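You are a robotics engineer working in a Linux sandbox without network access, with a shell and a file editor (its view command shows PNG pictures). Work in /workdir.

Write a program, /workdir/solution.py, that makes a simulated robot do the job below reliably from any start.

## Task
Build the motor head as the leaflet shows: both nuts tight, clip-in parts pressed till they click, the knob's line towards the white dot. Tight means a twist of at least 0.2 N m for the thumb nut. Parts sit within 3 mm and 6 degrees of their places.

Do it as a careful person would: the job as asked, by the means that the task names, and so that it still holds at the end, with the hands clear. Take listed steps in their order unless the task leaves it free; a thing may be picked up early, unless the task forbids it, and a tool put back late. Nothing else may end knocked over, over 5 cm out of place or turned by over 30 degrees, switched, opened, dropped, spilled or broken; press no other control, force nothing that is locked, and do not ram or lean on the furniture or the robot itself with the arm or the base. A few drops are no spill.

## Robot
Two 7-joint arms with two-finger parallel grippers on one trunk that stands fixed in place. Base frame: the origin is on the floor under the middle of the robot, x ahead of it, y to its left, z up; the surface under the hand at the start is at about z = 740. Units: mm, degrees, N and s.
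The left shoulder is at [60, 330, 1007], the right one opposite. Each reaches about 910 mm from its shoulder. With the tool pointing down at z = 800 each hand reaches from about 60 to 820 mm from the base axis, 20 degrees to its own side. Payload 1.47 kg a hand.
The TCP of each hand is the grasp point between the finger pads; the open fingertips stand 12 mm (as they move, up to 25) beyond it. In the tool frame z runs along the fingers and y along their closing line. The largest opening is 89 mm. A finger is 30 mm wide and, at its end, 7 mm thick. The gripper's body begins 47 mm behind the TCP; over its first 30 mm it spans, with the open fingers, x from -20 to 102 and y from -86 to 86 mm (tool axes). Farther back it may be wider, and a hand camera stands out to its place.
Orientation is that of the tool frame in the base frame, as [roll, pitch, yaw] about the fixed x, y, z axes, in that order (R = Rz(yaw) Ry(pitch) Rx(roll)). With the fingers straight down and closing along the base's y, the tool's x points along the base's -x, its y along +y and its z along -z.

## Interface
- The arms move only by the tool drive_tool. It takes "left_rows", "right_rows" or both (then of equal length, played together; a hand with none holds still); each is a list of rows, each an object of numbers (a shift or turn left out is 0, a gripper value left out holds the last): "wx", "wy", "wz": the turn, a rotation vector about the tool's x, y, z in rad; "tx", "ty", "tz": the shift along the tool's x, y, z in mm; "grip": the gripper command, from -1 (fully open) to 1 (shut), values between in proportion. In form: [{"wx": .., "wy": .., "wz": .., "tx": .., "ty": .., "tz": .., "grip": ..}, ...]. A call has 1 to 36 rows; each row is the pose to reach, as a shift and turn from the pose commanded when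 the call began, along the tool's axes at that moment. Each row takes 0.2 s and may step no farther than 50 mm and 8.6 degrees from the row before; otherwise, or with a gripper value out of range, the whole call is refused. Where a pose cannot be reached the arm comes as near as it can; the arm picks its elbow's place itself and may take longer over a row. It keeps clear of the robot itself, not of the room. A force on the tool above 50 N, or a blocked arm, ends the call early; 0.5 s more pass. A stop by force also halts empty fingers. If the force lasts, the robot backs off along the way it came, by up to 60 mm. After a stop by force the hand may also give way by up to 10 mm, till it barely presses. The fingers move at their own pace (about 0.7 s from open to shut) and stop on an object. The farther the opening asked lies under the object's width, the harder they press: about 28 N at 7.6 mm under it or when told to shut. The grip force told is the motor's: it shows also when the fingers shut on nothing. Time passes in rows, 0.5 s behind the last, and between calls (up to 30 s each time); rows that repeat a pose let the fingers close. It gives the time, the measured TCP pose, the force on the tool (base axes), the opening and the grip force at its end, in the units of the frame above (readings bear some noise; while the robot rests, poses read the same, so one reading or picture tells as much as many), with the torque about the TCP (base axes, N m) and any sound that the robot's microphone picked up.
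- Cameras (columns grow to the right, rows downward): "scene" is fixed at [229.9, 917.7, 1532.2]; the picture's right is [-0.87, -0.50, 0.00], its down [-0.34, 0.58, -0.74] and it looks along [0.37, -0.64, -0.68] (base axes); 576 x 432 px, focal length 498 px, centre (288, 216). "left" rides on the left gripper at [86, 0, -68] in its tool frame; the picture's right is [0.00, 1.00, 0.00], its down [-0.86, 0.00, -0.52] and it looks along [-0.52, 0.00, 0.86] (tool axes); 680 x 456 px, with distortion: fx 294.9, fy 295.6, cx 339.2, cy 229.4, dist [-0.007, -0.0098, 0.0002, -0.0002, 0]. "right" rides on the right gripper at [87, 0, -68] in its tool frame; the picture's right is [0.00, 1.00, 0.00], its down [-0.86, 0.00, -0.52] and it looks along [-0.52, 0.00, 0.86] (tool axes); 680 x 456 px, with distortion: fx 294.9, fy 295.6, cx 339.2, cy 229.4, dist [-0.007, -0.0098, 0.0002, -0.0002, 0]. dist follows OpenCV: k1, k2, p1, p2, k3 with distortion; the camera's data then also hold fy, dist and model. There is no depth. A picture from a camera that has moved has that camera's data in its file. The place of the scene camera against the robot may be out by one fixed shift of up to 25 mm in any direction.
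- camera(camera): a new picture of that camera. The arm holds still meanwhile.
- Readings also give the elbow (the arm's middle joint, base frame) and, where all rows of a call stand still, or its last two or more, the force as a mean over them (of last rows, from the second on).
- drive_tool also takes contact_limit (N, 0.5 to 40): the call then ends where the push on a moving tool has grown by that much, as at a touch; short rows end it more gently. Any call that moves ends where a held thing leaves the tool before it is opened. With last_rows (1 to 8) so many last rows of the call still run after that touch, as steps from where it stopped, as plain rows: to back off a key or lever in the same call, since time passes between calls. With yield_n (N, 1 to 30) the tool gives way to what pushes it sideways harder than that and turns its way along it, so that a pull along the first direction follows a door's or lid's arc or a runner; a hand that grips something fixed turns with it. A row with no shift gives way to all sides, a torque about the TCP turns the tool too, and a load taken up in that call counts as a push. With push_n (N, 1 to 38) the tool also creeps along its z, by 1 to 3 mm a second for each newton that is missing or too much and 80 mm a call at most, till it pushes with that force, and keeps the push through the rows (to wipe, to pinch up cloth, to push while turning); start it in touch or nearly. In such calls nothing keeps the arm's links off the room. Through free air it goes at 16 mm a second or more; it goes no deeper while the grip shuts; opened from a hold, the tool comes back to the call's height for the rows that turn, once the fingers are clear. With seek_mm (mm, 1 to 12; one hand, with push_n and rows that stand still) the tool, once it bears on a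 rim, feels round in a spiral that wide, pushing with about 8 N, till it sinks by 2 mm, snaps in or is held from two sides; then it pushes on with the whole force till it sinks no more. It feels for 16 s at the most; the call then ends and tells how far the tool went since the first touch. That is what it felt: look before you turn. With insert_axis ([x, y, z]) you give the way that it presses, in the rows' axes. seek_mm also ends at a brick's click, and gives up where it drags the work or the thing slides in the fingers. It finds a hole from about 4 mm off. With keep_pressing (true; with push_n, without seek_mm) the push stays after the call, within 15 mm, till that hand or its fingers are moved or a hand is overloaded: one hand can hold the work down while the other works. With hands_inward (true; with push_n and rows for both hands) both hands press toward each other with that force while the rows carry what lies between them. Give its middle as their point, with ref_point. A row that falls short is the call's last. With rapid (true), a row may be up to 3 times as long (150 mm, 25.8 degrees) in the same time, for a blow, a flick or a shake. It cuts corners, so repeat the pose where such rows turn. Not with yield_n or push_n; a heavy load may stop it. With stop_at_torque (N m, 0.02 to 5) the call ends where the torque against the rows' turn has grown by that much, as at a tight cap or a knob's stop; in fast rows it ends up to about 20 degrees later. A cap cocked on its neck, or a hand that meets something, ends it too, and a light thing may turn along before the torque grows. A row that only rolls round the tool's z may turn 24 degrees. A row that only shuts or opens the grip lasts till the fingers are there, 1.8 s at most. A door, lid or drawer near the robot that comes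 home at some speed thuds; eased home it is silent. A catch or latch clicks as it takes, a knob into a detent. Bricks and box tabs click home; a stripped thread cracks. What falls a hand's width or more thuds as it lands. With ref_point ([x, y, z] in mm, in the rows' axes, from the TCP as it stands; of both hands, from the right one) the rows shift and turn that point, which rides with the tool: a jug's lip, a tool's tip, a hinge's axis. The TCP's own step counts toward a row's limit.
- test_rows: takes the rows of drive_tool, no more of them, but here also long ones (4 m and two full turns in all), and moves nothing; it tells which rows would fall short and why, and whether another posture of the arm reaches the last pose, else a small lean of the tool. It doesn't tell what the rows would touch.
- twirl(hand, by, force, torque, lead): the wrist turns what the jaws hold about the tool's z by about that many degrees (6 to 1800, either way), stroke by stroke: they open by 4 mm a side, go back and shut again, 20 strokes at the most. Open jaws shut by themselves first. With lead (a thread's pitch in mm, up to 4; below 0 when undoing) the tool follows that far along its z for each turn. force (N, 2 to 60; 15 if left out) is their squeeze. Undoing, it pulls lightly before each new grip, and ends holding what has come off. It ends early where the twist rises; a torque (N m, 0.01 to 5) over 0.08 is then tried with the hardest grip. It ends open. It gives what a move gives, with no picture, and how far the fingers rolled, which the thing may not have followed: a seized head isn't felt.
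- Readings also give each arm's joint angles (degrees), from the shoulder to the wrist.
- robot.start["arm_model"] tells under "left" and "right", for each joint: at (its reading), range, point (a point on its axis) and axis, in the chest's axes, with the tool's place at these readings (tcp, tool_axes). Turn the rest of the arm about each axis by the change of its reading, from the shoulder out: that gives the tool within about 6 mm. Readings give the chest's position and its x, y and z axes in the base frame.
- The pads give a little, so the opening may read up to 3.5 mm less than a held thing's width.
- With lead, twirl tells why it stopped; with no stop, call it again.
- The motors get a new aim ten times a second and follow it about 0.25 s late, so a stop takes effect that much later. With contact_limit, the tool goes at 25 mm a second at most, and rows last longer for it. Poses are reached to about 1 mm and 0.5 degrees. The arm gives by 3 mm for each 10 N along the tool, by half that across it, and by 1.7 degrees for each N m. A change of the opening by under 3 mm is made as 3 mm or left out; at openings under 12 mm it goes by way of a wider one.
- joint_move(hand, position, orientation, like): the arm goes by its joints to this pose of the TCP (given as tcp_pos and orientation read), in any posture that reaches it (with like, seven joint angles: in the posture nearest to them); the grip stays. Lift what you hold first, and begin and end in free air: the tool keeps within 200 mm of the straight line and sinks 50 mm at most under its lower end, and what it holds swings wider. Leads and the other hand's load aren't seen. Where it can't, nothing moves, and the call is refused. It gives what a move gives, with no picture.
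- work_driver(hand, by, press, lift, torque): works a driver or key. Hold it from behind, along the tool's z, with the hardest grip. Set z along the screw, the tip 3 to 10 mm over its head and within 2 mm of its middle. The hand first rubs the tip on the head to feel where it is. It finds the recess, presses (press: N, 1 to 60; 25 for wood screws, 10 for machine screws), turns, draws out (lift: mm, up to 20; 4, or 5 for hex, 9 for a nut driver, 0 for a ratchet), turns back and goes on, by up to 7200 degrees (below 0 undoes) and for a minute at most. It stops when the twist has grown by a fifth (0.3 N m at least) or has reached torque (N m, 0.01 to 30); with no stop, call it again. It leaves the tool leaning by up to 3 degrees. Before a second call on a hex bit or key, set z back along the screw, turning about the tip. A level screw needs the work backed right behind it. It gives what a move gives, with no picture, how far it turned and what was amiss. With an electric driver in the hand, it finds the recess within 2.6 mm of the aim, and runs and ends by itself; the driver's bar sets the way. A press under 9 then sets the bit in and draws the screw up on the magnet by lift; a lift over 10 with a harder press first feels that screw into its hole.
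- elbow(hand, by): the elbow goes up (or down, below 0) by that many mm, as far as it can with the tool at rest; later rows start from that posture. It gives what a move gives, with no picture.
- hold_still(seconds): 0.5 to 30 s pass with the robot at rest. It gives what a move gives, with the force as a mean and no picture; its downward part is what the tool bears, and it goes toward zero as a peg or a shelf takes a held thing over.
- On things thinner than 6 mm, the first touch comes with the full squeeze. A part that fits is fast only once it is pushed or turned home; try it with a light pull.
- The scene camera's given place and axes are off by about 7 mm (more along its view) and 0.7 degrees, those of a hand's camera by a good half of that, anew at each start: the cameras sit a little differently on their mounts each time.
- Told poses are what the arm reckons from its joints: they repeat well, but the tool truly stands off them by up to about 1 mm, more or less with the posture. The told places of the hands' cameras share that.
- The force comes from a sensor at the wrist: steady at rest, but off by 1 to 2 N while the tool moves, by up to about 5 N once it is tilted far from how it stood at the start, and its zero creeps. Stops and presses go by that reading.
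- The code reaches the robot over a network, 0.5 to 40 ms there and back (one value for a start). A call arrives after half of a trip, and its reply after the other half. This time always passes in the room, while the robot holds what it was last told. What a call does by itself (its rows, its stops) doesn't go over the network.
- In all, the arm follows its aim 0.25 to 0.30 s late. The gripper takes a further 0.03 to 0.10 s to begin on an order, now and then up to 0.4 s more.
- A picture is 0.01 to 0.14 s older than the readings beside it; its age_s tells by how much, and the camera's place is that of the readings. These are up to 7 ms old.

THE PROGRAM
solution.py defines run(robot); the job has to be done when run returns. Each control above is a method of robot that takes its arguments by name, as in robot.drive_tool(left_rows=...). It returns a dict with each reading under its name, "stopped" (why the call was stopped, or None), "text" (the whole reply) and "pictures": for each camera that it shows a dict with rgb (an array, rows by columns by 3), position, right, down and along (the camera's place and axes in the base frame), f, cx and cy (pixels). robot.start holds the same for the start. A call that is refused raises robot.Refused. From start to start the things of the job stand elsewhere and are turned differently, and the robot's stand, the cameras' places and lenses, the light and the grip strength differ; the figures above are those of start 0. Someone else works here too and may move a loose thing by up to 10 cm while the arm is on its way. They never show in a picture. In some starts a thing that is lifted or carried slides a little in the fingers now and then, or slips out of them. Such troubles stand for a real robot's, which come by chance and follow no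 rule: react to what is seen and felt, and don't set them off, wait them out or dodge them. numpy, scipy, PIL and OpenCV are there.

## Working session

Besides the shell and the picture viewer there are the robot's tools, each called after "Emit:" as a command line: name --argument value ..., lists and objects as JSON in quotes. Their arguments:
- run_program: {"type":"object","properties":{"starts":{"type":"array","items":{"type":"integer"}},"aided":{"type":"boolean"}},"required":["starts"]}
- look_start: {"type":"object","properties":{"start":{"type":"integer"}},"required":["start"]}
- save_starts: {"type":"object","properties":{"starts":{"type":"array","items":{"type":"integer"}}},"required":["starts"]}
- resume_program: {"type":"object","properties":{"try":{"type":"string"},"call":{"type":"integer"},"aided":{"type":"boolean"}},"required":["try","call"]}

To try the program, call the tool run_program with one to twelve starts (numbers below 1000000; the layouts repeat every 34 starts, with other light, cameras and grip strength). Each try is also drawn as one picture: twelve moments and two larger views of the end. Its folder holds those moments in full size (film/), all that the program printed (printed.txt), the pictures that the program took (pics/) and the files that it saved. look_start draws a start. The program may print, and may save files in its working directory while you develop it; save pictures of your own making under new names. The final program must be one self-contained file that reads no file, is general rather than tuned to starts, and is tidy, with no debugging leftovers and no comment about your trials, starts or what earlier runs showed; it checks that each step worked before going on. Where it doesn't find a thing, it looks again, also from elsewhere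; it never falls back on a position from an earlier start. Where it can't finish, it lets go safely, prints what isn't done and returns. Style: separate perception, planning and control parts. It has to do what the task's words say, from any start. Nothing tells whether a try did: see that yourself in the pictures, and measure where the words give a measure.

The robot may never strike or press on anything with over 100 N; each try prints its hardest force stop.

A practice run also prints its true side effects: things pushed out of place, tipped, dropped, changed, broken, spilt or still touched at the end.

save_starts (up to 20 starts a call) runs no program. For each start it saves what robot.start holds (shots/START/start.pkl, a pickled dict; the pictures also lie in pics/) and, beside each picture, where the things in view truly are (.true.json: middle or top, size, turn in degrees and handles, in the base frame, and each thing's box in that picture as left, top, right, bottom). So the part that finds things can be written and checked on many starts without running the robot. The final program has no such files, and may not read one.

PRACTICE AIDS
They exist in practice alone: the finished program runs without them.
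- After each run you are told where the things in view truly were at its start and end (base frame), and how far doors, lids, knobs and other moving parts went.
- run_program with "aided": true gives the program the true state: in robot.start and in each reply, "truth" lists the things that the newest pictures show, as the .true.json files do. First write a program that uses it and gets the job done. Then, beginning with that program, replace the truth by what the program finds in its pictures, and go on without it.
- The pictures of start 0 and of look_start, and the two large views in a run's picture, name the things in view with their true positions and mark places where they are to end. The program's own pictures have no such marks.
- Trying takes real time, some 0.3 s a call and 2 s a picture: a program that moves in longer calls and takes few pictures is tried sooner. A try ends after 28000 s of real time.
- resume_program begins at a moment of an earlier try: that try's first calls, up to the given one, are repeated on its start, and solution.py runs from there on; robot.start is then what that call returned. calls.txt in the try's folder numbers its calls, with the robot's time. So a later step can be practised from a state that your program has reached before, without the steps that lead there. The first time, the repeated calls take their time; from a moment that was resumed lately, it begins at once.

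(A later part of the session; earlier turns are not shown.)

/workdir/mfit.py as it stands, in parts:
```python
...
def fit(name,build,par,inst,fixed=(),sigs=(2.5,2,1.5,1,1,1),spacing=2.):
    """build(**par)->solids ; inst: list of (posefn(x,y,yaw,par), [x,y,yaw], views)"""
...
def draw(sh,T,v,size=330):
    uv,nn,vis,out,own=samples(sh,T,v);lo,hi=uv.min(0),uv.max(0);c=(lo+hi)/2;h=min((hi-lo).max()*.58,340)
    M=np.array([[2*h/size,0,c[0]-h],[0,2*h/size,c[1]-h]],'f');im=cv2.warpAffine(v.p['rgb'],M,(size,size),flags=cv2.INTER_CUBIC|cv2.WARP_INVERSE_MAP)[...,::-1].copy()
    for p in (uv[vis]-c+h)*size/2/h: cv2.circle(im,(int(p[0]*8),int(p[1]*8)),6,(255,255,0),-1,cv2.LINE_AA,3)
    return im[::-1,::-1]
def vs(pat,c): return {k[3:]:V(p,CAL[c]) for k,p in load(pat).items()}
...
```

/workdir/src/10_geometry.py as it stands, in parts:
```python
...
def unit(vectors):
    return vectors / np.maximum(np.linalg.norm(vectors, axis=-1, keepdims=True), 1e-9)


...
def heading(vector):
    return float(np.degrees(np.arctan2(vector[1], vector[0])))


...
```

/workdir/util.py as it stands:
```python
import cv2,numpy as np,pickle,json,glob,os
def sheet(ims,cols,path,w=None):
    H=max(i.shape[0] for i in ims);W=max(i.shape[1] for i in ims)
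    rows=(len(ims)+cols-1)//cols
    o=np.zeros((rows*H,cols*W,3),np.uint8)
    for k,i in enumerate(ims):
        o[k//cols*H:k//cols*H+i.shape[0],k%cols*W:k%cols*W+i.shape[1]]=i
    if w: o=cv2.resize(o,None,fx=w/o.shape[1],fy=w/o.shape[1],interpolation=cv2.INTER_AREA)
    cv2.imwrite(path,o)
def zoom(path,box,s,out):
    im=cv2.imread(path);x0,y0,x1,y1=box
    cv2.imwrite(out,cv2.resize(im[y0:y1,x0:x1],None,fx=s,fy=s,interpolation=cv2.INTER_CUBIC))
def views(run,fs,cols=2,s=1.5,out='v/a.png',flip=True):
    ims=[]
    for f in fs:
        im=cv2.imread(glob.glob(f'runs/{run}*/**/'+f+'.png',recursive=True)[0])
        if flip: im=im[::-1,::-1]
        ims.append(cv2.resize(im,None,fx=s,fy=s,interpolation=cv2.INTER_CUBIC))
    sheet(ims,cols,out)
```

```bash
cd /workdir && cat src/10_geometry.py && cat mfit.py && cat /tmp/a.py && cat sweep.py
```

```text
"""Builds the motor head of the leaflet with a two-armed robot.

Parts of this file: geometry, the catalogue of parts, perception, planning, control and the job.
Lengths are in mm, angles in degrees, forces in N; a pose is a 4 x 4 matrix.
"""
import itertools
from dataclasses import dataclass, field

import cv2
import numpy as np
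from scipy import ndimage
from scipy.spatial.transform import Rotation

# ======================================================================================
# Geometry
# ======================================================================================

X, Y, Z = np.eye(3)


def pose(rotation=np.eye(3), position=(0, 0, 0)):
    matrix = np.eye(4)
    matrix[:3, :3], matrix[:3, 3] = rotation, position
    return matrix


def shift(x=0.0, y=0.0, z=0.0):
    return pose(position=(x, y, z))


def turn(axis, degrees):
    return pose(cv2.Rodrigues(np.radians(degrees) * np.asarray(axis, float))[0])


def inverse(matrix):
    return pose(matrix[:3, :3].T, -matrix[:3, :3].T @ matrix[:3, 3])


def moved(matrix, points):
    return np.asarray(points) @ matrix[:3, :3].T + matrix[:3, 3]


def unit(vectors):
    return vectors / np.maximum(np.linalg.norm(vectors, axis=-1, keepdims=True), 1e-9)


def dot(a, b):
    return (a * b).sum(-1)


def rotation_vector(matrix):
    return Rotation.from_matrix(matrix[:3, :3]).as_rotvec()


def angle_between(a, b):
    cosine = (np.trace(a[:3, :3].T @ b[:3, :3]) - 1) / 2
    return float(np.degrees(np.arccos(np.clip(cosine, -1, 1))))


def distance(a, b):
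    return float(np.linalg.norm(a[:3, 3] - b[:3, 3]))


def lean(matrix):
    """Angle between the pose's z axis and the vertical."""
    return float(np.degrees(np.arccos(np.clip(matrix[2, 2], -1, 1))))


def heading(vector):
    return float(np.degrees(np.arctan2(vector[1], vector[0])))


def between(a, b, share):
    """The pose a given share of the way from a to b."""
    spin = cv2.Rodrigues(rotation_vector(inverse(a) @ b) * share)[0]
    return pose(a[:3, :3] @ spin, a[:3, 3] + share * (b[:3, 3] - a[:3, 3]))


def twisted(matrix, twist, centre):
    """The pose after a small shift and a turn (rad) about a centre, both in the outer frame."""
    spin = cv2.Rodrigues(np.asarray(twist[3:], float))[0]
    return pose(spin, centre + twist[:3] - spin @ centre) @ matrix


class Solid:
    """An upright box or cylinder, which may be hollow. One of no height is a mark on a face."""

    def __init__(self, size, z, colour, at=(0, 0), hole=None, bevel=0.0, edges=True):
        self.round = np.isscalar(size)
        self.half = np.append(np.broadcast_to(size, 2), z[1] - z[0]) / 2
        self.centre = np.array([at[0], at[1], (z[0] + z[1]) / 2], float)
        self.hole = None if hole is None else np.broadcast_to(hole, 2) / 2
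        self.colour, self.bevel, self.edges = colour, bevel, edges
        self.flat = z[1] == z[0]

    def _across(self, local, half):
        """Signed distance from an outline of this solid's kind, seen along z."""
        if self.round:
            return np.hypot(local[..., 0], local[..., 1]) - half[0]
        a, b = np.abs(local[..., 0]) - half[0], np.abs(local[..., 1]) - half[1]
        return np.hypot(np.maximum(a, 0), np.maximum(b, 0)) + np.minimum(np.maximum(a, b), 0)

    def clearance(self, points):
        local = points - self.centre
        side = self._across(local, self.half)
        if self.hole is not None:
            side = np.maximum(side, -self._across(local, self.hole))
        end = np.abs(local[..., 2]) - self.half[2]
        return np.hypot(np.maximum(side, 0), np.maximum(end, 0)) + np.minimum(np.maximum(side, end), 0)

    def _span(self, start, ray, half):
        """Where rays enter and leave the endless prism over an outline."""
        if self.round:
            a = ray[:, 0] ** 2 + ray[:, 1] ** 2 + 1e-12
            b = (start[..., 0] * ray[:, 0] + start[..., 1] * ray[:, 1]) / a
            square = b * b - (start[..., 0] ** 2 + start[..., 1] ** 2 - half[0] ** 2) / a
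            root = np.sqrt(np.maximum(square, 0))
            return -b - root, -b + root
        middle, reach = -start[..., :2] / ray[:, :2], half[:2] / np.abs(ray[:, :2])
        return (middle - reach).max(1), (middle + reach).min(1)

    def hit(self, start, ray):
        """How far rays go till they meet this solid (inf where they miss it)."""
        start = start - self.centre
        near, far = self._span(start, ray, self.half)
        middle, reach = -start[..., 2] / ray[:, 2], max(self.half[2], 0.02) / np.abs(ray[:, 2])
        near = np.maximum(np.maximum(near, middle - reach), 0)
        far = np.minimum(far, middle + reach)
        if self.hole is not None:
            into, out = self._span(start, ray, self.hole)
            near = np.where((into <= near) & (near < out), out, near)
        return np.where(near < far, near, np.inf)

    def _outline(self, half, spacing):
        """Points along an outline, with their outward normals."""
        if self.round:
            count = max(12, int(2 * np.pi * half[0] / spacing))
            angles = (np.arange(count) + 0.5) * 2 * np.pi / count
            normals = np.stack([np.cos(angles), np.sin(angles), 0 * angles], 1)
            return normals * half[0], normals
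        points, normals = [], []
        for normal, along, out, length in ((X, Y, half[0], half[1]), (Y, X, half[1], half[0])):
            for sign, step in itertools.product((1, -1), spread(length, spacing)):
                points.append(sign * out * normal + step * along)
                normals.append(sign * normal)
        return np.array(points), np.array(normals)

    def edge_samples(self, spacing):
        """Rows of (point on the edge's core, the normals of its two faces, rounding radius)."""
        rows = []

        def add(points, first, second, radius):
            points, first, second = np.broadcast_arrays(points + self.centre, first, second)
            rows.append(np.c_[points, first, second, np.full(len(points), radius)])

        core = self.half - self.bevel
        points, normals = self._outline(core, spacing)
        for up in (1,) if self.flat else (1, -1):
            add(points + up * core[2] * Z, up * Z, normals, self.bevel)
            if self.hole is not None:
                inner, outward = self._outline(self.hole, spacing)
                add(inner + up * self.half[2] * Z, up * Z, -outward, 0.0)
        if not self.round and self.half[2] > 2:
            heights = spread(core[2], spacing)[:, None] * Z
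            for a, b in itertools.product((1, -1), repeat=2):
                add(heights + core * (a, b, 0), a * X, b * Y, self.bevel)
        return np.vstack(rows)

    def surface_samples(self, spacing):
        """Points spread over the faces, and their normals."""
        points, normals = [], []
        outlines = [(self.half, 1)] + ([(self.hole, -1)] if self.hole is not None else [])
        for half, sign in [] if self.flat else outlines:
            ring, outward = self._outline(half, spacing)
            for height in spread(self.half[2], spacing):
                points.append(ring + height * Z)
                normals.append(sign * outward)
        face = np.array([(x, y, 0) for x in spread(self.half[0], spacing) for y in spread(self.half[1], spacing)])
        if self.hole is not None:
            face = np.vstack([face[self._across(face, self.hole) > 0.5],
                              self._outline((self.hole + self.half[:2]) / 2, 2 * spacing)[0]])
        face = face[self._across(face, self.half) < 0]
        for up in (1,) if self.flat else (1, -1):
            points.append(face + up * self.half[2] * Z)
            normals.append(np.tile(up * Z, (len(face), 1)))
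        return np.vstack(points) + self.centre, np.vstack(normals)

    def hull_points(self):
        """Corners of the solid's convex hull."""
        if self.round:
            angles = np.arange(24) * np.pi / 12
            ring = np.stack([np.cos(angles), np.sin(angles), 0 * angles], 1) * self.half[0]
        else:
            ring = np.array([(1, 1, 0), (1, -1, 0), (-1, -1, 0), (-1, 1, 0)]) * self.half
        return np.vstack([ring + self.half[2] * Z, ring - self.half[2] * Z]) + self.centre


def spread(half, spacing):
    """Evenly spread values between -half and half."""
    count = max(1, int(round(2 * half / spacing)))
    return (np.arange(count) + 0.5) * 2 * half / count - half


class Shape:
    """A rigid union of solids, with points sampled on its edges and faces."""

    def __init__(self, solids, spacing=3.0):
        self.solids = solids
        self.bulk = [s for s in solids if not s.flat]
        self.hull = np.vstack([s.hull_points() for s in solids])
        self.low, self.high = self.hull.min(0), self.hull.max(0)
        self.centre = (self.low + self.high) / 2
        self.radius = float(np.linalg.norm(self.hull - self.centre, axis=1).max())
        edges, faces = [], []
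        for index, solid in enumerate(solids):
            others = [s for s in self.bulk if s is not solid]
            if solid.edges:
                rows = solid.edge_samples(spacing)
                first, second = rows[:, 3:6], rows[:, 6:9]
                corner = rows[:, :3] + rows[:, 9:] * (first + second)
                bare = self._outside(others, corner + 0.3 * (first - second))
                if not solid.flat:
                    bare &= self._outside(others, corner + 0.3 * (second - first))
                edges.append(np.c_[rows, np.full(len(rows), index)][bare])
            points, normals = solid.surface_samples(spacing)
            marks = [s for s in solids[index + 1:] if s.flat]
            bare = self._outside(others, points + 0.2 * normals) & self._outside(marks, points, 0.05)
            faces.append(np.c_[points, normals, np.full(len(points), index)][bare])
        self.edges = np.vstack(edges) if edges else np.zeros((0, 11))
        faces = np.vstack(faces)
        self.points, self.normals, self.owner = faces[:, :3], faces[:, 3:6], faces[:, 6].astype(int)
        self.spacing = spacing

    @staticmethod
    def _outside(solids, points, margin=0.0):
        free = np.ones(len(points), bool)
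        for solid in solids:
            free &= solid.clearance(points) > margin
        return free

    def clearance(self, points):
        return np.min([solid.clearance(points) for solid in self.bulk], 0)

    def hit(self, start, ray):
        ray = np.where(np.abs(ray) < 1e-9, 1e-9, ray)
        return np.min([solid.hit(start, ray) for solid in self.bulk], 0)

    def contours(self, eye):
        """The edges that face an eye: points, tangents, probes just off the solid, solid indices, outline flags."""
        core, first, second = self.edges[:, :3], self.edges[:, 3:6], self.edges[:, 6:9]
        radius, owner = self.edges[:, 9:10], self.edges[:, 10].astype(int)
        sight, tangent, middle = unit(eye - core), np.cross(first, second), unit(first + second)
        mark = np.array([s.flat for s in self.solids])[owner]
        front, other = dot(first, sight) > 0, dot(second, sight) > 0
        outline = (front != other) & ~mark
        grazing = unit(np.cross(tangent, sight))
        grazing *= np.sign(dot(grazing, middle))[:, None]
        normal = np.where(outline[:, None], grazing, middle)
        keep = (front | (other & ~mark)) & (np.abs(dot(tangent, sight)) < 0.95)
        probe = core + radius * (first + second) + 0.3 * middle
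        parts = [[a[keep] for a in (core + radius * normal, tangent, probe, owner, outline)]]
        for index, solid in enumerate(self.solids):
            towards = (eye - solid.centre) * (1, 1, 0)
            span = np.linalg.norm(towards)
            if solid.round and solid.edges and solid.half[2] > 1.5 and span > 1.2 * solid.half[0]:
                heights = spread(solid.half[2] - solid.bevel, self.spacing)[:, None] * Z
                for sign in (1, -1):
                    side = turn(Z, sign * np.degrees(np.arccos(solid.half[0] / span)))[:3, :3] @ towards / span
                    line = solid.centre + heights + side * solid.half[0]
                    parts.append([line, np.tile(Z, (len(line), 1)), line + 0.3 * side,
                                  np.full(len(line), index), np.ones(len(line), bool)])
        return [np.concatenate(column) for column in zip(*parts)]
"""dev: parametric fit of shapes to pictures"""
exec(open('/workdir/src/10_geometry.py').read())
from sweep import load,cam,proj,pickle,glob
import sweep
from scipy.spatial import cKDTree
from util import sheet
CAL=sweep.X
class V:
    def __init__(s,p,x):
        s.p,s.x=p,x;s.eye=cam(p,x)[0];s.img=cv2.GaussianBlur(p['rgb'].astype('f'),(0,0),.6)
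    def pr(s,P): return np.stack(proj(s.p,s.x,np.array(P,float)),-1).astype(float)
def samples(sh,T,v):
    e=moved(inverse(T),v.eye);P,t,n,own,out=sh.contours(e)
    st=n;vis=~np.isfinite(sh.hit(st,unit(e-st)))
    W=moved(T,P);uv=v.pr(W);d=unit(v.pr(W+t@T[:3,:3].T*.3)-uv);nn=np.c_[-d[:,1],d[:,0]]
    vis&=(uv[:,0]>6)&(uv[:,0]<673)&(uv[:,1]>6)&(uv[:,1]<449)&(W[:,2]>739)
    return uv,nn,vis,out,own
def search(v,uv,nn,sig):
    S=np.arange(-7,7.01,.5);Q=(uv[:,None]+S[None,:,None]*nn[:,None]).astype('f')
    I=cv2.remap(v.img,Q[...,0],Q[...,1],cv2.INTER_LINEAR);g=np.linalg.norm(I[:,2:]-I[:,:-2],axis=2);S=S[1:-1]
    pk=(g[:,1:-1]>=g[:,2:])&(g[:,1:-1]>g[:,:-2]);sc=np.sqrt(g[:,1:-1])*pk*np.exp(-.5*(S[1:-1]/sig)**2);k=sc.argmax(1)+1;i=np.arange(len(k))
    a,b,c=g[i,k-1],g[i,k],g[i,k+1];return S[k]+.25*(a-c)/np.minimum(a-2*b+c,-1e-6),np.clip((b-4)/20,0,1)*(sc.max(1)>0)
def fit(name,build,par,inst,fixed=(),sigs=(2.5,2,1.5,1,1,1),spacing=2.):
    """build(**par)->solids ; inst: list of (posefn(x,y,yaw,par), [x,y,yaw], views)"""
    keys=[k for k in par if k not in fixed];par={k:v+(np.random.rand()-.5)*.1*(k in keys) for k,v in par.items()};inst=[(f,np.array(q,float),vs) for f,q,vs in inst]
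    global spread
    for sig in sigs:
        sh=Shape(build(**par),spacing);alts=[]
        for k in keys:
            for e in (1e-2,-1e-2):
                p2={**par,k:par[k]+e};s2=Shape(build(**p2),spacing)
                if s2.edges.shape==sh.edges.shape: break
            alts.append((s2,p2,e))
        n=len(keys)+3*len(inst);H=np.eye(n)*.3;b=np.zeros(n);rs=[]
        for ii,(f,q,vs) in enumerate(inst):
            for v in vs:
                uv,nn,vis,out,own=samples(sh,f(*q,par),v)
                if vis.sum()<5: continue
                r,w=search(v,uv[vis],nn[vis],sig);J=np.zeros((vis.sum(),n));P0=sh.contours(moved(inverse(T0:=f(*q,par)),v.eye))[0]
                def col(s2,T,e):
                    P=s2.contours(moved(inverse(T),v.eye))[0]
                    if len(P)!=len(P0) or abs(P-P0).max()>.2: P=P[cKDTree(P).query(P0)[1]]
                    c=(dot(v.pr(moved(T,P))-uv,nn)/e)[vis];return np.where(abs(c)<20,c,0)
                cols=[col(s2,f(*q,p2),e) for s2,p2,e in alts]+[col(sh,f(*(q+np.eye(3)[a]*1e-2),par),1e-2) for a in range(3)]
                if any(c is None for c in cols): continue
                J[:,:len(keys)]=np.array(cols[:-3]).T if keys else 0;J[:,len(keys)+3*ii:len(keys)+3*ii+3]=np.array(cols[-3:]).T
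                w=w/(1+(r/(sig*.6))**2)*np.where(out[vis],1,.5);H+=J.T@(J*w[:,None]);b+=J.T@(w*r);rs.append(r[w>.1])
        d=np.linalg.solve(H,b)
        for k,e in zip(keys,d): par[k]+=e
        for ii,(f,q,vs) in enumerate(inst): q+=d[len(keys)+3*ii:][:3]
    print(name,' '.join(f'{k}={par[k]:.1f}' for k in keys),'| poses',[q.round(1).tolist() for _,q,_ in inst],'res %.2f'%np.median(abs(np.concatenate(rs))))
    return Shape(build(**par),spacing),[(f(*q,par),vs) for f,q,vs in inst]
def draw(sh,T,v,size=330):
    uv,nn,vis,out,own=samples(sh,T,v);lo,hi=uv.min(0),uv.max(0);c=(lo+hi)/2;h=min((hi-lo).max()*.58,340)
    M=np.array([[2*h/size,0,c[0]-h],[0,2*h/size,c[1]-h]],'f');im=cv2.warpAffine(v.p['rgb'],M,(size,size),flags=cv2.INTER_CUBIC|cv2.WARP_INVERSE_MAP)[...,::-1].copy()
    for p in (uv[vis]-c+h)*size/2/h: cv2.circle(im,(int(p[0]*8),int(p[1]*8)),6,(255,255,0),-1,cv2.LINE_AA,3)
    return im[::-1,::-1]
def vs(pat,c): return {k[3:]:V(p,CAL[c]) for k,p in load(pat).items()}
up=lambda x,y,a,p:shift(x,y,740)@turn(Z,a)
def lying(Rm,build):
    def f(x,y,a,p):
        R=Rm(p) if callable(Rm) else Rm
        pts=np.vstack([s.hull_points() for s in build(**p)]);c=(pts.min(0)+pts.max(0))/2;T=R@shift(*-c)
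        return shift(x,y,740-moved(T,pts)[:,2].min())@turn(Z,a)@T
    return f
import sys;sys.path.insert(0,'/workdir')
from mfit import *
S=Solid
R=vs('runs/008*/[mp]*.pkl','16R');L=vs('runs/008*/q*.pkl','16L');R0=vs('runs/005*/r_*.pkl','0R');L0=vs('runs/005*/l_*.pkl','0L')
ims=[]
def pick(V,c,maxd=260):
    o=[]
    for v in V.values():
        uv=v.pr([c])[0]
        if np.linalg.norm(v.eye-c)<maxd and 40<uv[0]<640 and 30<uv[1]<(290 if not 230<uv[0]<450 else 420): o.append(v)
    return o
def go(name,b,par,inst,n=2,maxd=260,**k):
    inst=[(f,q,pick(V,np.array([q[0],q[1],750.]),maxd)) for f,q,V in inst]
    sh,I=fit(name,b,par,inst,**k);T,v=I[0];v=sorted(v,key=lambda a:np.linalg.norm(a.eye-T[:3,3]))
    for j in range(n): ims.append(draw(sh,T,v[min(j,len(v)-1)]))
def post(pd,pz,bd,bz,hd,hz,**k): return [S(pd,(0,pz),'o',bevel=1),S(bd,(pz,bz),'o'),S(hd,(bz,hz),'o',bevel=2)]
lp=lying(lambda p:turn(Y,-p['t']),post)
go('post',post,dict(pd=10,pz=13,bd=16,bz=38,hd=25,hz=45,t=80),[(lp,[432,44,-3],R),(lp,[593,-65,-177],R)],fixed=('hz',),n=1)
def lamp(pd,pz,hd,hz,**k): return [S(pd,(0,pz),'k',bevel=1),S(hd,(pz,pz+6),'g'),S(hd,(pz+1,hz),'g',bevel=2.5)]
go('lamp',lamp,dict(pd=9,pz=11.5,hd=14,hz=22,t=90),[(lying(lambda p:turn(Y,-p['t']),lamp),[430,2,1],R)],n=1)
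go('knob',lambda d,h:[S(d,(0,h),'g',bevel=1.5)],dict(d=29,h=18),[(up,[442,460,0],L)],n=1)
def handle(L,W,H,t,lx,lw,ll,lz,pw,pl): return [S((L,W),(H-t,H),'o',bevel=4)]+[a for g in(1,-1) for a in(S((lw,ll),(lz,H-t),'o',(g*lx,0),bevel=3),S((pw,pl),(0,lz),'o',(g*lx,0),bevel=1))]
go('handle',handle,dict(L=162,W=27,H=66,t=18,lx=70,lw=20,ll=27,lz=11,pw=13,pl=22),[(up,[443,-137,-87],R)],n=5,sigs=(5,5,4,4,3,3,2,1.5,1,1),maxd=300)
def board(fw,ft,fz,pw,pt,py,H,hx,hw,hy,h0,h1,yx,yw,yy,y0,y1): return [S((fw,ft),(0,fz),'k',bevel=1),S((pw,pt),(fz,H),'g',(0,py)),S((hw,py-1-hy),(h0,h1),'w',(hx,(hy+py-1)/2)),S((yw,py-1-yy),(y0,y1),'y',(yx,(yy+py-1)/2),bevel=1)]
go('board',board,dict(fw=60,ft=16,fz=10,pw=68,pt=2,py=3,H=56,hx=15,hw=26,hy=-8,h0=20,h1=52,yx=-18,yw=18,yy=-5,y0=40,y1=51),[(up,[588,-53,-90],R0)],n=3,fixed=('ft','pt'),sigs=(4,3,2,1.5,1,1))
def filt(w,t,H,tw,tt,tz): return [S((w,t),(0,tz),'g',bevel=.5),S((tw,tt),(tz,H),'g',bevel=1)]
go('filter',filt,dict(w=64,t=20,H=60,tw=64,tt=20,tz=54),[(up,[510,-93,38],R0)],n=2)
go('sil',lambda w,l,H:[S((w,l),(0,H),'g',bevel=2)],dict(w=22,l=56,H=66),[(up,[566,-235,-24],R),(up,[517,-165,125],R)],n=1)
go('relay',lambda w,l,H:[S((w,l),(0,H),'g',bevel=1.5)],dict(w=30,l=22,H=22),[(up,[503,-319,-126],R)],n=1)
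go('cap',lambda d,H,t:[S(d,(0,H),'g',bevel=1),S(t,(H,H),'w')],dict(d=22,H=46,t=18),[(up,[543,-15,0],R)],n=1)
o,C=cam(L0['l_f'].p,CAL['0L']);r=C@[(680-399/1.4-339.2)/295,(456-(1599-1276)/1.4-229.4)/295,1];c=o+r*(755-o[2])/r[2];print(c)
go('vent',lambda d,H,t:[S(d,(0,H),'g',bevel=2),S(t,(H,H),'w')],dict(d=60,H=14,t=6),[(up,[c[0],c[1],0],L0)],n=2,maxd=330,sigs=(4,3,2,1.5,1,1))
def motor(d,h,sw,sl,sz,bw,bl,bz0,bz,cd,cz): return [S(d,(0,h),'g',bevel=4),S((sw,sl),(h,sz),'g',bevel=4),S((bw,bl),(bz0,bz),'k',bevel=2),S(cd,(bz,cz),'w',bevel=1)]
sh,I=fit('motor',motor,dict(d=129,h=40,sw=81,sl=60,sz=76,bw=99,bl=29,bz0=88,bz=99,cd=28,cz=113),[(up,[700,-75,-82],[R[k] for k in R if k[0]=='m'])],sigs=(3,3,2,1.5,1,1))
ims+=[draw(sh,I[0][0],v) for v in I[0][1]]
sheet(ims,6,'v/b.png')
# gripper ortho
import sweep
def g(im): return (255*(np.clip(im,0,255)/255)**.5).astype(np.uint8)[...,::-1]
G=load('runs/008*/g*.pkl');o=[]
for k,zp,A in (('g00_-1',-15,np.array([[0,0,-1],[0,1,0],[1,0,0.]])),('g00_1',-15,np.array([[0,0,-1],[0,1,0],[1,0,0.]])),('g10_1',0,None)):
    (p,Rm),w=pickle.load(open(glob.glob(f'runs/008*/{k}_other.pkl')[0],'rb'))
    if A is None: B=np.stack([Rm[:,2],Rm[:,0],Rm[:,1]],1);c=p
    else: B=np.stack([Rm[:,2],Rm[:,1],Rm[:,0]],1);c=p
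    ext=(-170,30,-40 if A is None else 0,110 if A is None else 95)
    if A is None: ext=(-170,30,-60,110)
    o.append(sweep.grid(g(sweep.ortho(G['008'+k],CAL['16L'],c,B,ext,4,zp)),ext,4))
cv2.imwrite('v/a.png',np.hstack([np.vstack([o[0],o[1]]),np.vstack([o[2],np.zeros((o[0].shape[0]*2-o[2].shape[0],801,3),np.uint8)])]))
from meas import *
X=pickle.load(open('cal.pkl','rb'))
def Rz(a): return Rot.from_euler('z',a,degrees=True).as_matrix()
def proj(p,x,P):
    o,C=cam(p,x);Q=(P-o)@C;a=Q[...,0]/Q[...,2];b=Q[...,1]/Q[...,2];r=a*a+b*b;k1,k2,p1,p2,_=p['dist'];g=1+k1*r+k2*r*r
    u=(a*g+2*p1*a*b+p2*(r+2*a*a))*p['f']+p['cx']-.5;v=(b*g+p1*(r+2*b*b)+2*p2*a*b)*p['fy']+p['cy']-.5
    bad=(Q[...,2]<10)|(r>2.5);u[bad]=-99
    return u.astype('f'),v.astype('f')
def ortho(p,x,c,R,ext,s,z,img=None):
    xs=np.arange(ext[0]*s,ext[1]*s+1)/s;ys=np.arange(ext[3]*s,ext[2]*s-1,-1)/s
    G=np.stack(list(np.meshgrid(xs,ys))+[np.full((len(ys),len(xs)),z)],-1)@R.T+c
    u,v=proj(p,x,G);return cv2.remap(p['rgb'] if img is None else img,u,v,cv2.INTER_CUBIC)
def grid(im,ext,s,step=10):
    im=im.copy()
    for a in range(int(np.ceil(ext[0]/step))*step,ext[1]+1,step):
        for b in range(int(np.ceil(ext[2]/step))*step,ext[3]+1,step):
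            q=(int(round((a-ext[0])*s)),int(round((ext[3]-b)*s)));cv2.drawMarker(im,q,(0,255,255),cv2.MARKER_CROSS,5 if a and b else 11,1)
        cv2.putText(im,str(a),(int((a-ext[0])*s)-10,12),0,.38,(255,255,0))
    for b in range(int(np.ceil(ext[2]/step))*step,ext[3]+1,step): cv2.putText(im,str(b),(0,int((ext[3]-b)*s)+4),0,.38,(255,255,0))
    return im
def heights(ps,x,c,R,ext,s,zs):
    E=[]
    for p in ps:
        g=np.log(p['rgb'].astype('f').mean(2)+15);g=cv2.GaussianBlur(g,(0,0),.8)-cv2.GaussianBlur(g,(0,0),2.5);E.append(np.tanh(g*12))
    V=np.array([cv2.GaussianBlur(np.mean([ortho(p,x,c,R,ext,s,z,e) for p,e in zip(ps,E)],0)**2,(0,0),s*.8) for z in zs])
    return V
if __name__=='__main__':
    ps=load('runs/006*/d*.pkl');x=X['2L'];c=np.array([656,230,740.]);R=Rz(-90);ext=(-165,165,-130,130)
    P=[ps[f'006d{i}'] for i in (1,2,3,4,5,7,8,9,10,11,12,13)]
    zs=np.arange(0,45,1.);V=heights(P,x,c,R,ext,2,zs)
    Z=zs[V.argmax(0)];m=V.max(0)
    for name,(a,b) in dict(rim=(85,-85),front=(0,-108),slot=(0,-96),ear=(141,0),side=(96,0),rear=(0,96),well=(0,-68),boss=(0,26),holes=(0,13),rnd=(-62,-74),sq=(60,-74)).items():
        i,j=int((ext[3]-b)*2),int((a-ext[0])*2);pr=V[:,i-8:i+9,j-8:j+9].max((1,2));print(name,zs[np.argsort(-pr)[:5]],pr.max())
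    im=np.mean([ortho(p,x,c,R,ext,5,22.) for p in P],0);im=(255*(im/255)**.7).astype(np.uint8)
    cv2.imwrite('v/a.png',grid(im[...,::-1],ext,5))
```

View /workdir/start0/pics/000_scene.png

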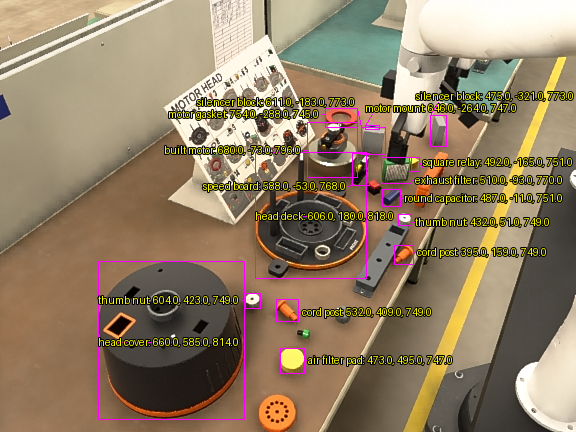

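```bash
cd /workdir && ls runs/* shots/0 shots/0/pics | head -150 && cat shots/0/pics/*scene*.true.json | head -c 5000; cat meas.py
```

```text
runs/003_start0:
calls.txt
film
film.png
leaf_145_165.pkl
leaf_145_165.png
leaf_145_265.pkl
leaf_145_265.png
leaf_145_360.pkl
leaf_145_360.png
leaf_145_70.pkl
leaf_145_70.png
leaf_235_165.pkl
leaf_235_165.png
leaf_235_265.pkl
leaf_235_265.png
leaf_235_360.pkl
leaf_235_360.png
leaf_235_70.pkl
leaf_235_70.png
leaf_70_165.pkl
leaf_70_165.png
leaf_70_265.pkl
leaf_70_265.png
leaf_70_360.pkl
leaf_70_360.png
leaf_70_70.pkl
leaf_70_70.png
pics
printed.txt
solution.py

runs/004_start0:
calls.txt
film
film.png
leaf_135_260.pkl
leaf_135_260.png
leaf_135_320.pkl
leaf_135_320.png
leaf_135_385.pkl
leaf_135_385.png
leaf_200_260.pkl
leaf_200_260.png
leaf_200_320.pkl
leaf_200_320.png
leaf_200_385.pkl
leaf_200_385.png
leaf_70_320.pkl
leaf_70_320.png
leaf_70_385.pkl
leaf_70_385.png
pics
printed.txt
solution.py

runs/005_start0:
calls.txt
film
film.png
l_a.pkl
l_a.png
l_b.pkl
l_b.png
l_c.pkl
l_c.png
l_d.pkl
l_d.png
l_e.pkl
l_e.png
l_f.pkl
l_f.png
l_g.pkl
l_g.png
l_h.pkl
l_h.png
pics
printed.txt
r_a.pkl
r_a.png
r_b.pkl
r_b.png
r_c.pkl
r_c.png
r_c2.pkl
r_c2.png
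r_d.pkl
r_d.png
r_e.pkl
r_e.png
r_f.pkl
r_f.png
solution.py

runs/006_start2:
c6.pkl
c6.png
c7.pkl
c7.png
c8.pkl
c8.png
c9.pkl
c9.png
calls.txt
d1.pkl
d1.png
d10.pkl
d10.png
d11.pkl
d11.png
d12.pkl
d12.png
d13.pkl
d13.png
d14.pkl
d14.png
d15.pkl
d15.png
d16.pkl
d16.png
d17.pkl
d17.png
d18.pkl
d18.png
d2.pkl
d2.png
d3.pkl
d3.png
d4.pkl
d4.png
d5.pkl
d5.png
d6.pkl
d6.png
d7.pkl
d7.png
d8.pkl
d8.png
d9.pkl
d9.png
film
film.png
pics
printed.txt
solution.py

runs/007_start16:
c1.pkl
c1.png
c2.pkl
{"time_s": 0.0, "things": [{"name": "head deck", "centre": [606.0, 180.0, 818.0], "size": [320.0, 247.0, 156.0], "yaw": -90.0, "tilt": 0, "foot_top_z": [740.0, 896.0], "box": [255, 152, 366, 278]}, {"name": "motor gasket", "centre": [754.0, -288.0, 745.0], "size": [92.0, 92.0, 10.0], "yaw": -37.0, "tilt": 0, "foot_top_z": [740.0, 750.0], "box": [325, 108, 357, 127]}, {"name": "built motor", "centre": [680.0, -73.0, 796.0], "size": [129.0, 129.0, 113.0], "yaw": 92.0, "tilt": 0, "foot_top_z": [740.0, 853.0], "box": [307, 122, 357, 177]}, {"name": "motor mount", "centre": [646.0, -264.0, 747.0], "size": [42.0, 42.0, 15.0], "yaw": -117.0, "tilt": 0, "foot_top_z": [740.0, 755.0], "box": [365, 125, 379, 129]}, {"name": "exhaust filter", "centre": [510.0, -93.0, 770.0], "size": [64.0, 20.0, 60.0], "yaw": 38.0, "tilt": 0, "foot_top_z": [740.0, 800.0], "box": [381, 157, 411, 183]}, {"name": "head cover", "centre": [660.0, 585.0, 814.0], "size": [236.0, 236.0, 149.0], "yaw": -179.0, "tilt": 0, "foot_top_z": [740.0, 889.0], "box": [98, 261, 244, 419]}, {"name": "air filter pad", "centre": [473.0, 495.0, 747.0], "size": [41.0, 41.0, 15.0], "yaw": -51.0, "tilt": 0, "foot_top_z": [740.0, 755.0], "box": [280, 348, 304, 373]}, {"name": "silencer block", "centre": [475.0, -321.0, 773.0], "size": [22.0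, 56.0, 66.0], "yaw": 29.0, "tilt": 0, "foot_top_z": [740.0, 806.0], "box": [430, 115, 446, 146]}, {"name": "silencer block", "centre": [611.0, -183.0, 773.0], "size": [22.0, 56.0, 66.0], "yaw": -74.0, "tilt": 0, "foot_top_z": [740.0, 806.0], "box": [361, 127, 385, 154]}, {"name": "cord post", "centre": [532.0, 409.0, 749.0], "size": [25.0, 25.0, 45.0], "yaw": 167.0, "tilt": 80, "foot_top_z": [733.0, 766.0], "box": [276, 299, 298, 321]}, {"name": "cord post", "centre": [395.0, 159.0, 749.0], "size": [25.0, 25.0, 45.0], "yaw": 72.0, "tilt": 80, "foot_top_z": [733.0, 766.0], "box": [394, 245, 413, 264]}, {"name": "speed board", "centre": [588.0, -53.0, 768.0], "size": [68.0, 16.0, 56.0], "yaw": -90.0, "tilt": 0, "foot_top_z": [740.0, 796.0], "box": [352, 153, 369, 185]}, {"name": "round capacitor", "centre": [487.0, -11.0, 751.0], "size": [22.0, 22.0, 46.0], "yaw": -101.0, "tilt": 90, "foot_top_z": [740.0, 762.0], "box": [382, 189, 400, 206]}, {"name": "square relay", "centre": [492.0, -165.0, 751.0], "size": [22.0, 22.0, 30.0], "yaw": 164.0, "tilt": 90, "foot_top_z": [740.0, 762.0], "box": [409, 157, 419, 171]}, {"name": "thumb nut", "centre": [604.0, 423.0, 749.0], "size": [27.0, 27.0, 18.0], "yaw": -29.0, "tilt": 0, "foot_top_z": [740.0, 758.0], "box": [245, 293, 260, 308]}, {"name": "thumb nut", "centre": [432.0, 51.0, 749.0], "size": [27.0, 27.0, 18.0], "yaw": 19.0, "tilt": 0, "foot_top_z": [740.0, 758.0], "box": [398, 214, 411, 225]}]}import numpy as np,cv2,pickle,glob,os,itertools
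from scipy.spatial.transform import Rotation as Rot
from scipy.optimize import least_squares
np.set_printoptions(precision=2,suppress=True,linewidth=160)
def load(pat):
    out={}
    for f in sorted(glob.glob(pat)):
        if 'other' in f: continue
        p=pickle.load(open(f,'rb'));p['name']=f;out[f.split('/')[1][:3]+os.path.basename(f)[:-4]]=p
    return out
def cam(p,x):
    C=np.stack([p['right'],p['down'],p['along']],1);C=Rot.from_matrix(C).as_matrix()
    return np.array(p['position'])+C@x[:3],C@Rot.from_rotvec(x[3:]/1000).as_matrix()
def K(p): return np.array([[p['f'],0,p['cx']],[0,p['fy'],p['cy']],[0,0,1]])
def calib(ps):
    sift=cv2.SIFT_create(3000,contrastThreshold=.02);F=[]
    for p in ps:
        g=cv2.resize(cv2.cvtColor(p['rgb'],cv2.COLOR_RGB2GRAY),None,fx=2,fy=2,interpolation=cv2.INTER_CUBIC)
        k,d=sift.detectAndCompute(g,None);uv=(np.array([a.pt for a in k])-.25+.5)/2-.5
        n=cv2.undistortPoints(uv[:,None]+OFF,K(p),np.array(p['dist']))[:,0];F.append((np.c_[n,np.ones(len(n))],d))
    M=[]
    for i,j in itertools.combinations(range(len(ps)),2):
        if np.linalg.norm(ps[i]['position']-ps[j]['position'])<30 or np.dot(ps[i]['along'],ps[j]['along'])<.4: continue
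        m=[a for a,b in cv2.BFMatcher().knnMatch(F[i][1],F[j][1],k=2) if a.distance<.7*b.distance]
        if len(m)>8: M.append((i,j,F[i][0][[a.queryIdx for a in m]],F[j][0][[a.trainIdx for a in m]]))
    def res(x,split=False):
        cs=[cam(p,x) for p in ps];o=[]
        for i,j,a,b in M:
            t=cs[j][0]-cs[i][0];t/=np.linalg.norm(t);A=a@cs[i][1].T;B=b@cs[j][1].T;n=np.cross(t,A);n2=np.cross(t,B)
            o.append((n*B).sum(1)/np.sqrt((n*n).sum(1)+(n2*n2).sum(1))*295)
        return o if split else np.concatenate(o)
    x=np.zeros(6)
    for th in (12,3,1.5):
        r=res(x,True);M0=M;M=[(i,j,a[abs(e)<th],b[abs(e)<th]) for (i,j,a,b),e in zip(M,r)]
        x=least_squares(res,x,loss='cauchy',f_scale=th/4).x;r=res(x);M=M0
    print(x,len(r),np.median(abs(r)));return x
OFF=0.
if __name__=='__main__':
  for OFF in (0.,.5):
    X={}
    X['2L']=calib(list(load('runs/006*/[dc]*.pkl').values()))
    X['16L']=calib(list(load('runs/007*/c*.pkl').values())+list(load('runs/008*/q*.pkl').values()))
    X['16R']=calib(list(load('runs/008*/[mp]*.pkl').values()))
  pickle.dump(X,open('cal.pkl','wb'))
```

```bash
cd /workdir && rm -f v/*.png; export OMP_NUM_THREADS=1; ls runs/008*/p*.png; python -c "
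from util import *
import glob,os
fs=sorted(os.path.basename(f)[:-4] for f in glob.glob('runs/008*/p*.png'))
print(fs)
views('008',fs[:12],cols=3,s=0.9,out='v/a.png')
"
```

```text
runs/008_start16/p0.png
runs/008_start16/p1.png
runs/008_start16/p10.png
runs/008_start16/p11.png
runs/008_start16/p12.png
runs/008_start16/p13.png
runs/008_start16/p14.png
runs/008_start16/p15.png
runs/008_start16/p16.png
runs/008_start16/p17.png
runs/008_start16/p18.png
runs/008_start16/p19.png
runs/008_start16/p2.png
runs/008_start16/p20.png
runs/008_start16/p21.png
runs/008_start16/p22.png
runs/008_start16/p23.png
runs/008_start16/p24.png
runs/008_start16/p26.png
runs/008_start16/p27.png
runs/008_start16/p28.png
runs/008_start16/p29.png
runs/008_start16/p3.png
runs/008_start16/p4.png
runs/008_start16/p5.png
runs/008_start16/p6.png
runs/008_start16/p7.png
runs/008_start16/p8.png
runs/008_start16/p9.png
['p0', 'p1', 'p10', 'p11', 'p12', 'p13', 'p14', 'p15', 'p16', 'p17', 'p18', 'p19', 'p2', 'p20', 'p21', 'p22', 'p23', 'p24', 'p26', 'p27', 'p28', 'p29', 'p3', 'p4', 'p5', 'p6', 'p7', 'p8', 'p9']
```

View /workdir/v/a.png

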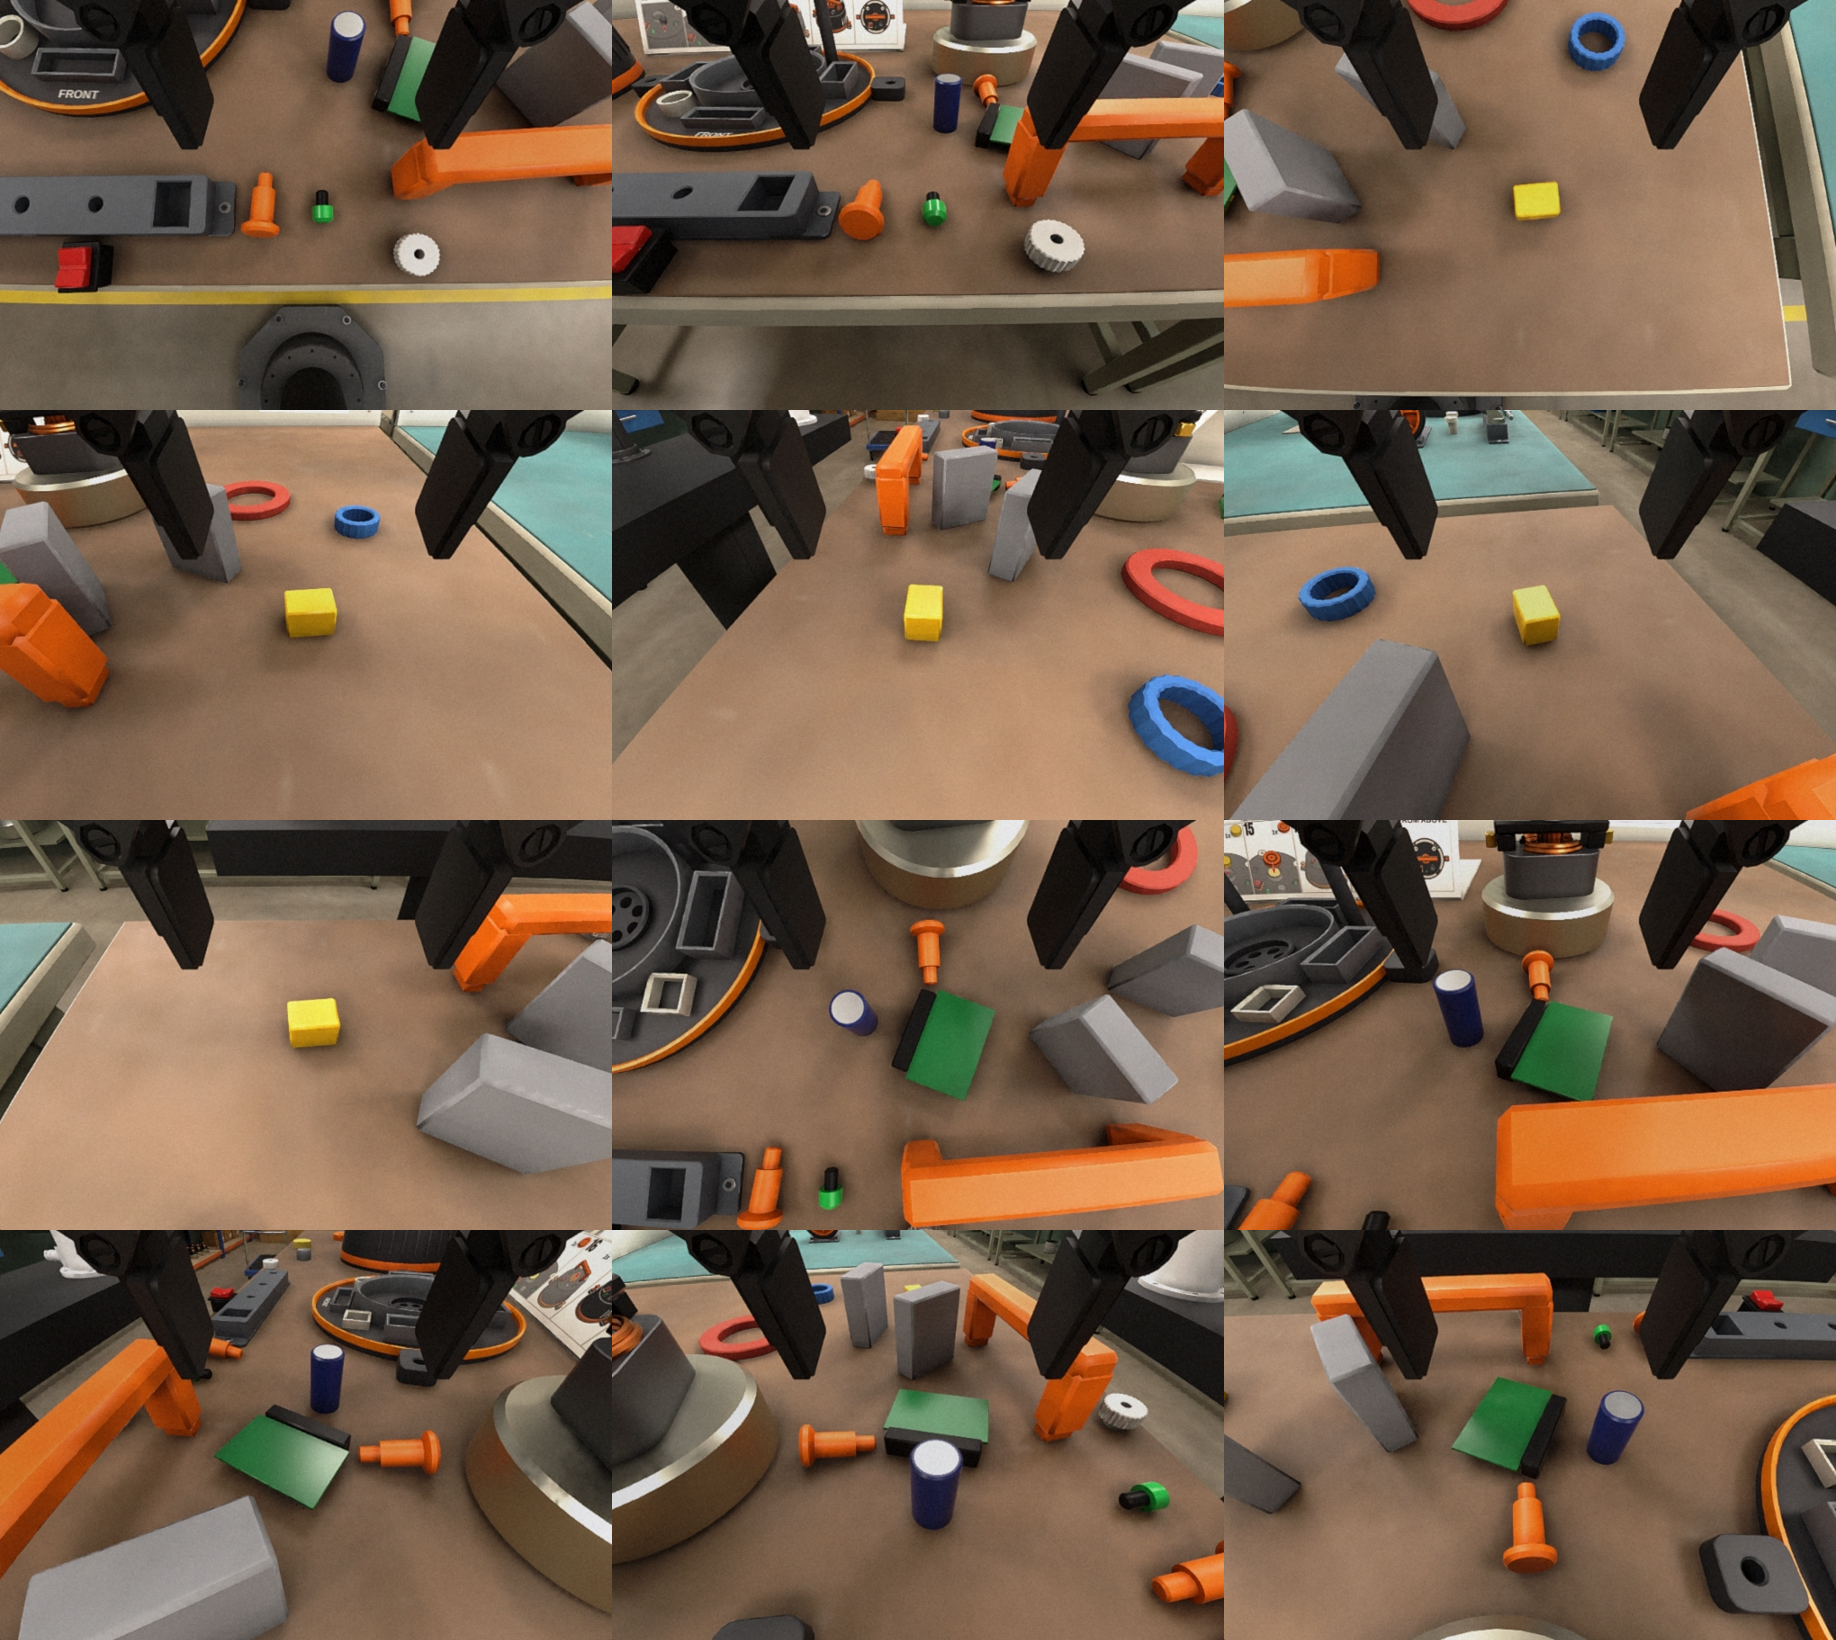

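```bash
cd /workdir && rm -f v/*.png; export OMP_NUM_THREADS=1; cat > /tmp/b.py <<'E'
import sys;sys.path.insert(0,'/workdir')
from mfit import *
S=Solid
R=vs('runs/008*/[mp]*.pkl','16R')
def tri(obs):
    A=np.zeros((3,3));b=np.zeros(3)
    for k,(u,v) in obs:
        o,C=cam(R[k].p,R[k].x);r=unit(C@[(680-u/.9-339.2)/295,(456-v/.9-229.4)/295.6,1]);M=np.eye(3)-np.outer(r,r);A+=M;b+=M@o
    return np.linalg.solve(A,b)
def onz(k,u,v,z):
    o,C=cam(R[k].p,R[k].x);r=C@[(680-u/.9-339.2)/295,(456-v/.9-229.4)/295.6,1];return o+r*(z-o[2])/r[2]
print(onz('p1',1022-612,206,740),onz('p1',1205-612,195,740),onz('p12',895-612,534-410,740),onz('p19',1536-1224,1362-1230,740))
def handle(L,W,H,t,lx,lw,ll,lz,pw,pl): return [S((L,W),(H-t,H),'o',bevel=3)]+[a for g in(1,-1) for a in(S((lw,ll),(lz,H-t),'o',(g*lx,0),bevel=2),S((pw,pl),(0,lz),'o',(g*lx,0),bevel=1))]
a,b=onz('p1',1022-612,206,740),onz('p1',1205-612,195,740);c=(a+b)/2+[11,0,0]
vv=[R[k] for k in ('p0','p1','p12','p15','p16','p17','p18','p19','p14','p11','p10')]
sh,I=fit('handle',handle,dict(L=156,W=27,H=66,t=16,lx=70,lw=17,ll=27,lz=11,pw=13,pl=22),[(up,[c[0],c[1],heading(b-a)],vv)],sigs=(5,5,4,4,3,3,2,1.5,1,1))
sheet([draw(sh,I[0][0],v,500) for v in vv[:8]],4,'v/a.png')
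E
python /tmp/b.py
```

```text
[437.39 -57.77 740.  ] [ 447.01 -190.85  740.  ] [ 456.89 -203.46  740.  ] [454.71 -57.12 740.  ]
handle L=159.9 W=25.9 H=63.3 t=13.2 lx=70.3 lw=19.8 ll=26.1 lz=8.6 pw=13.4 pl=21.9 | poses [[451.5, -128.0, -85.8]] res 0.61
```

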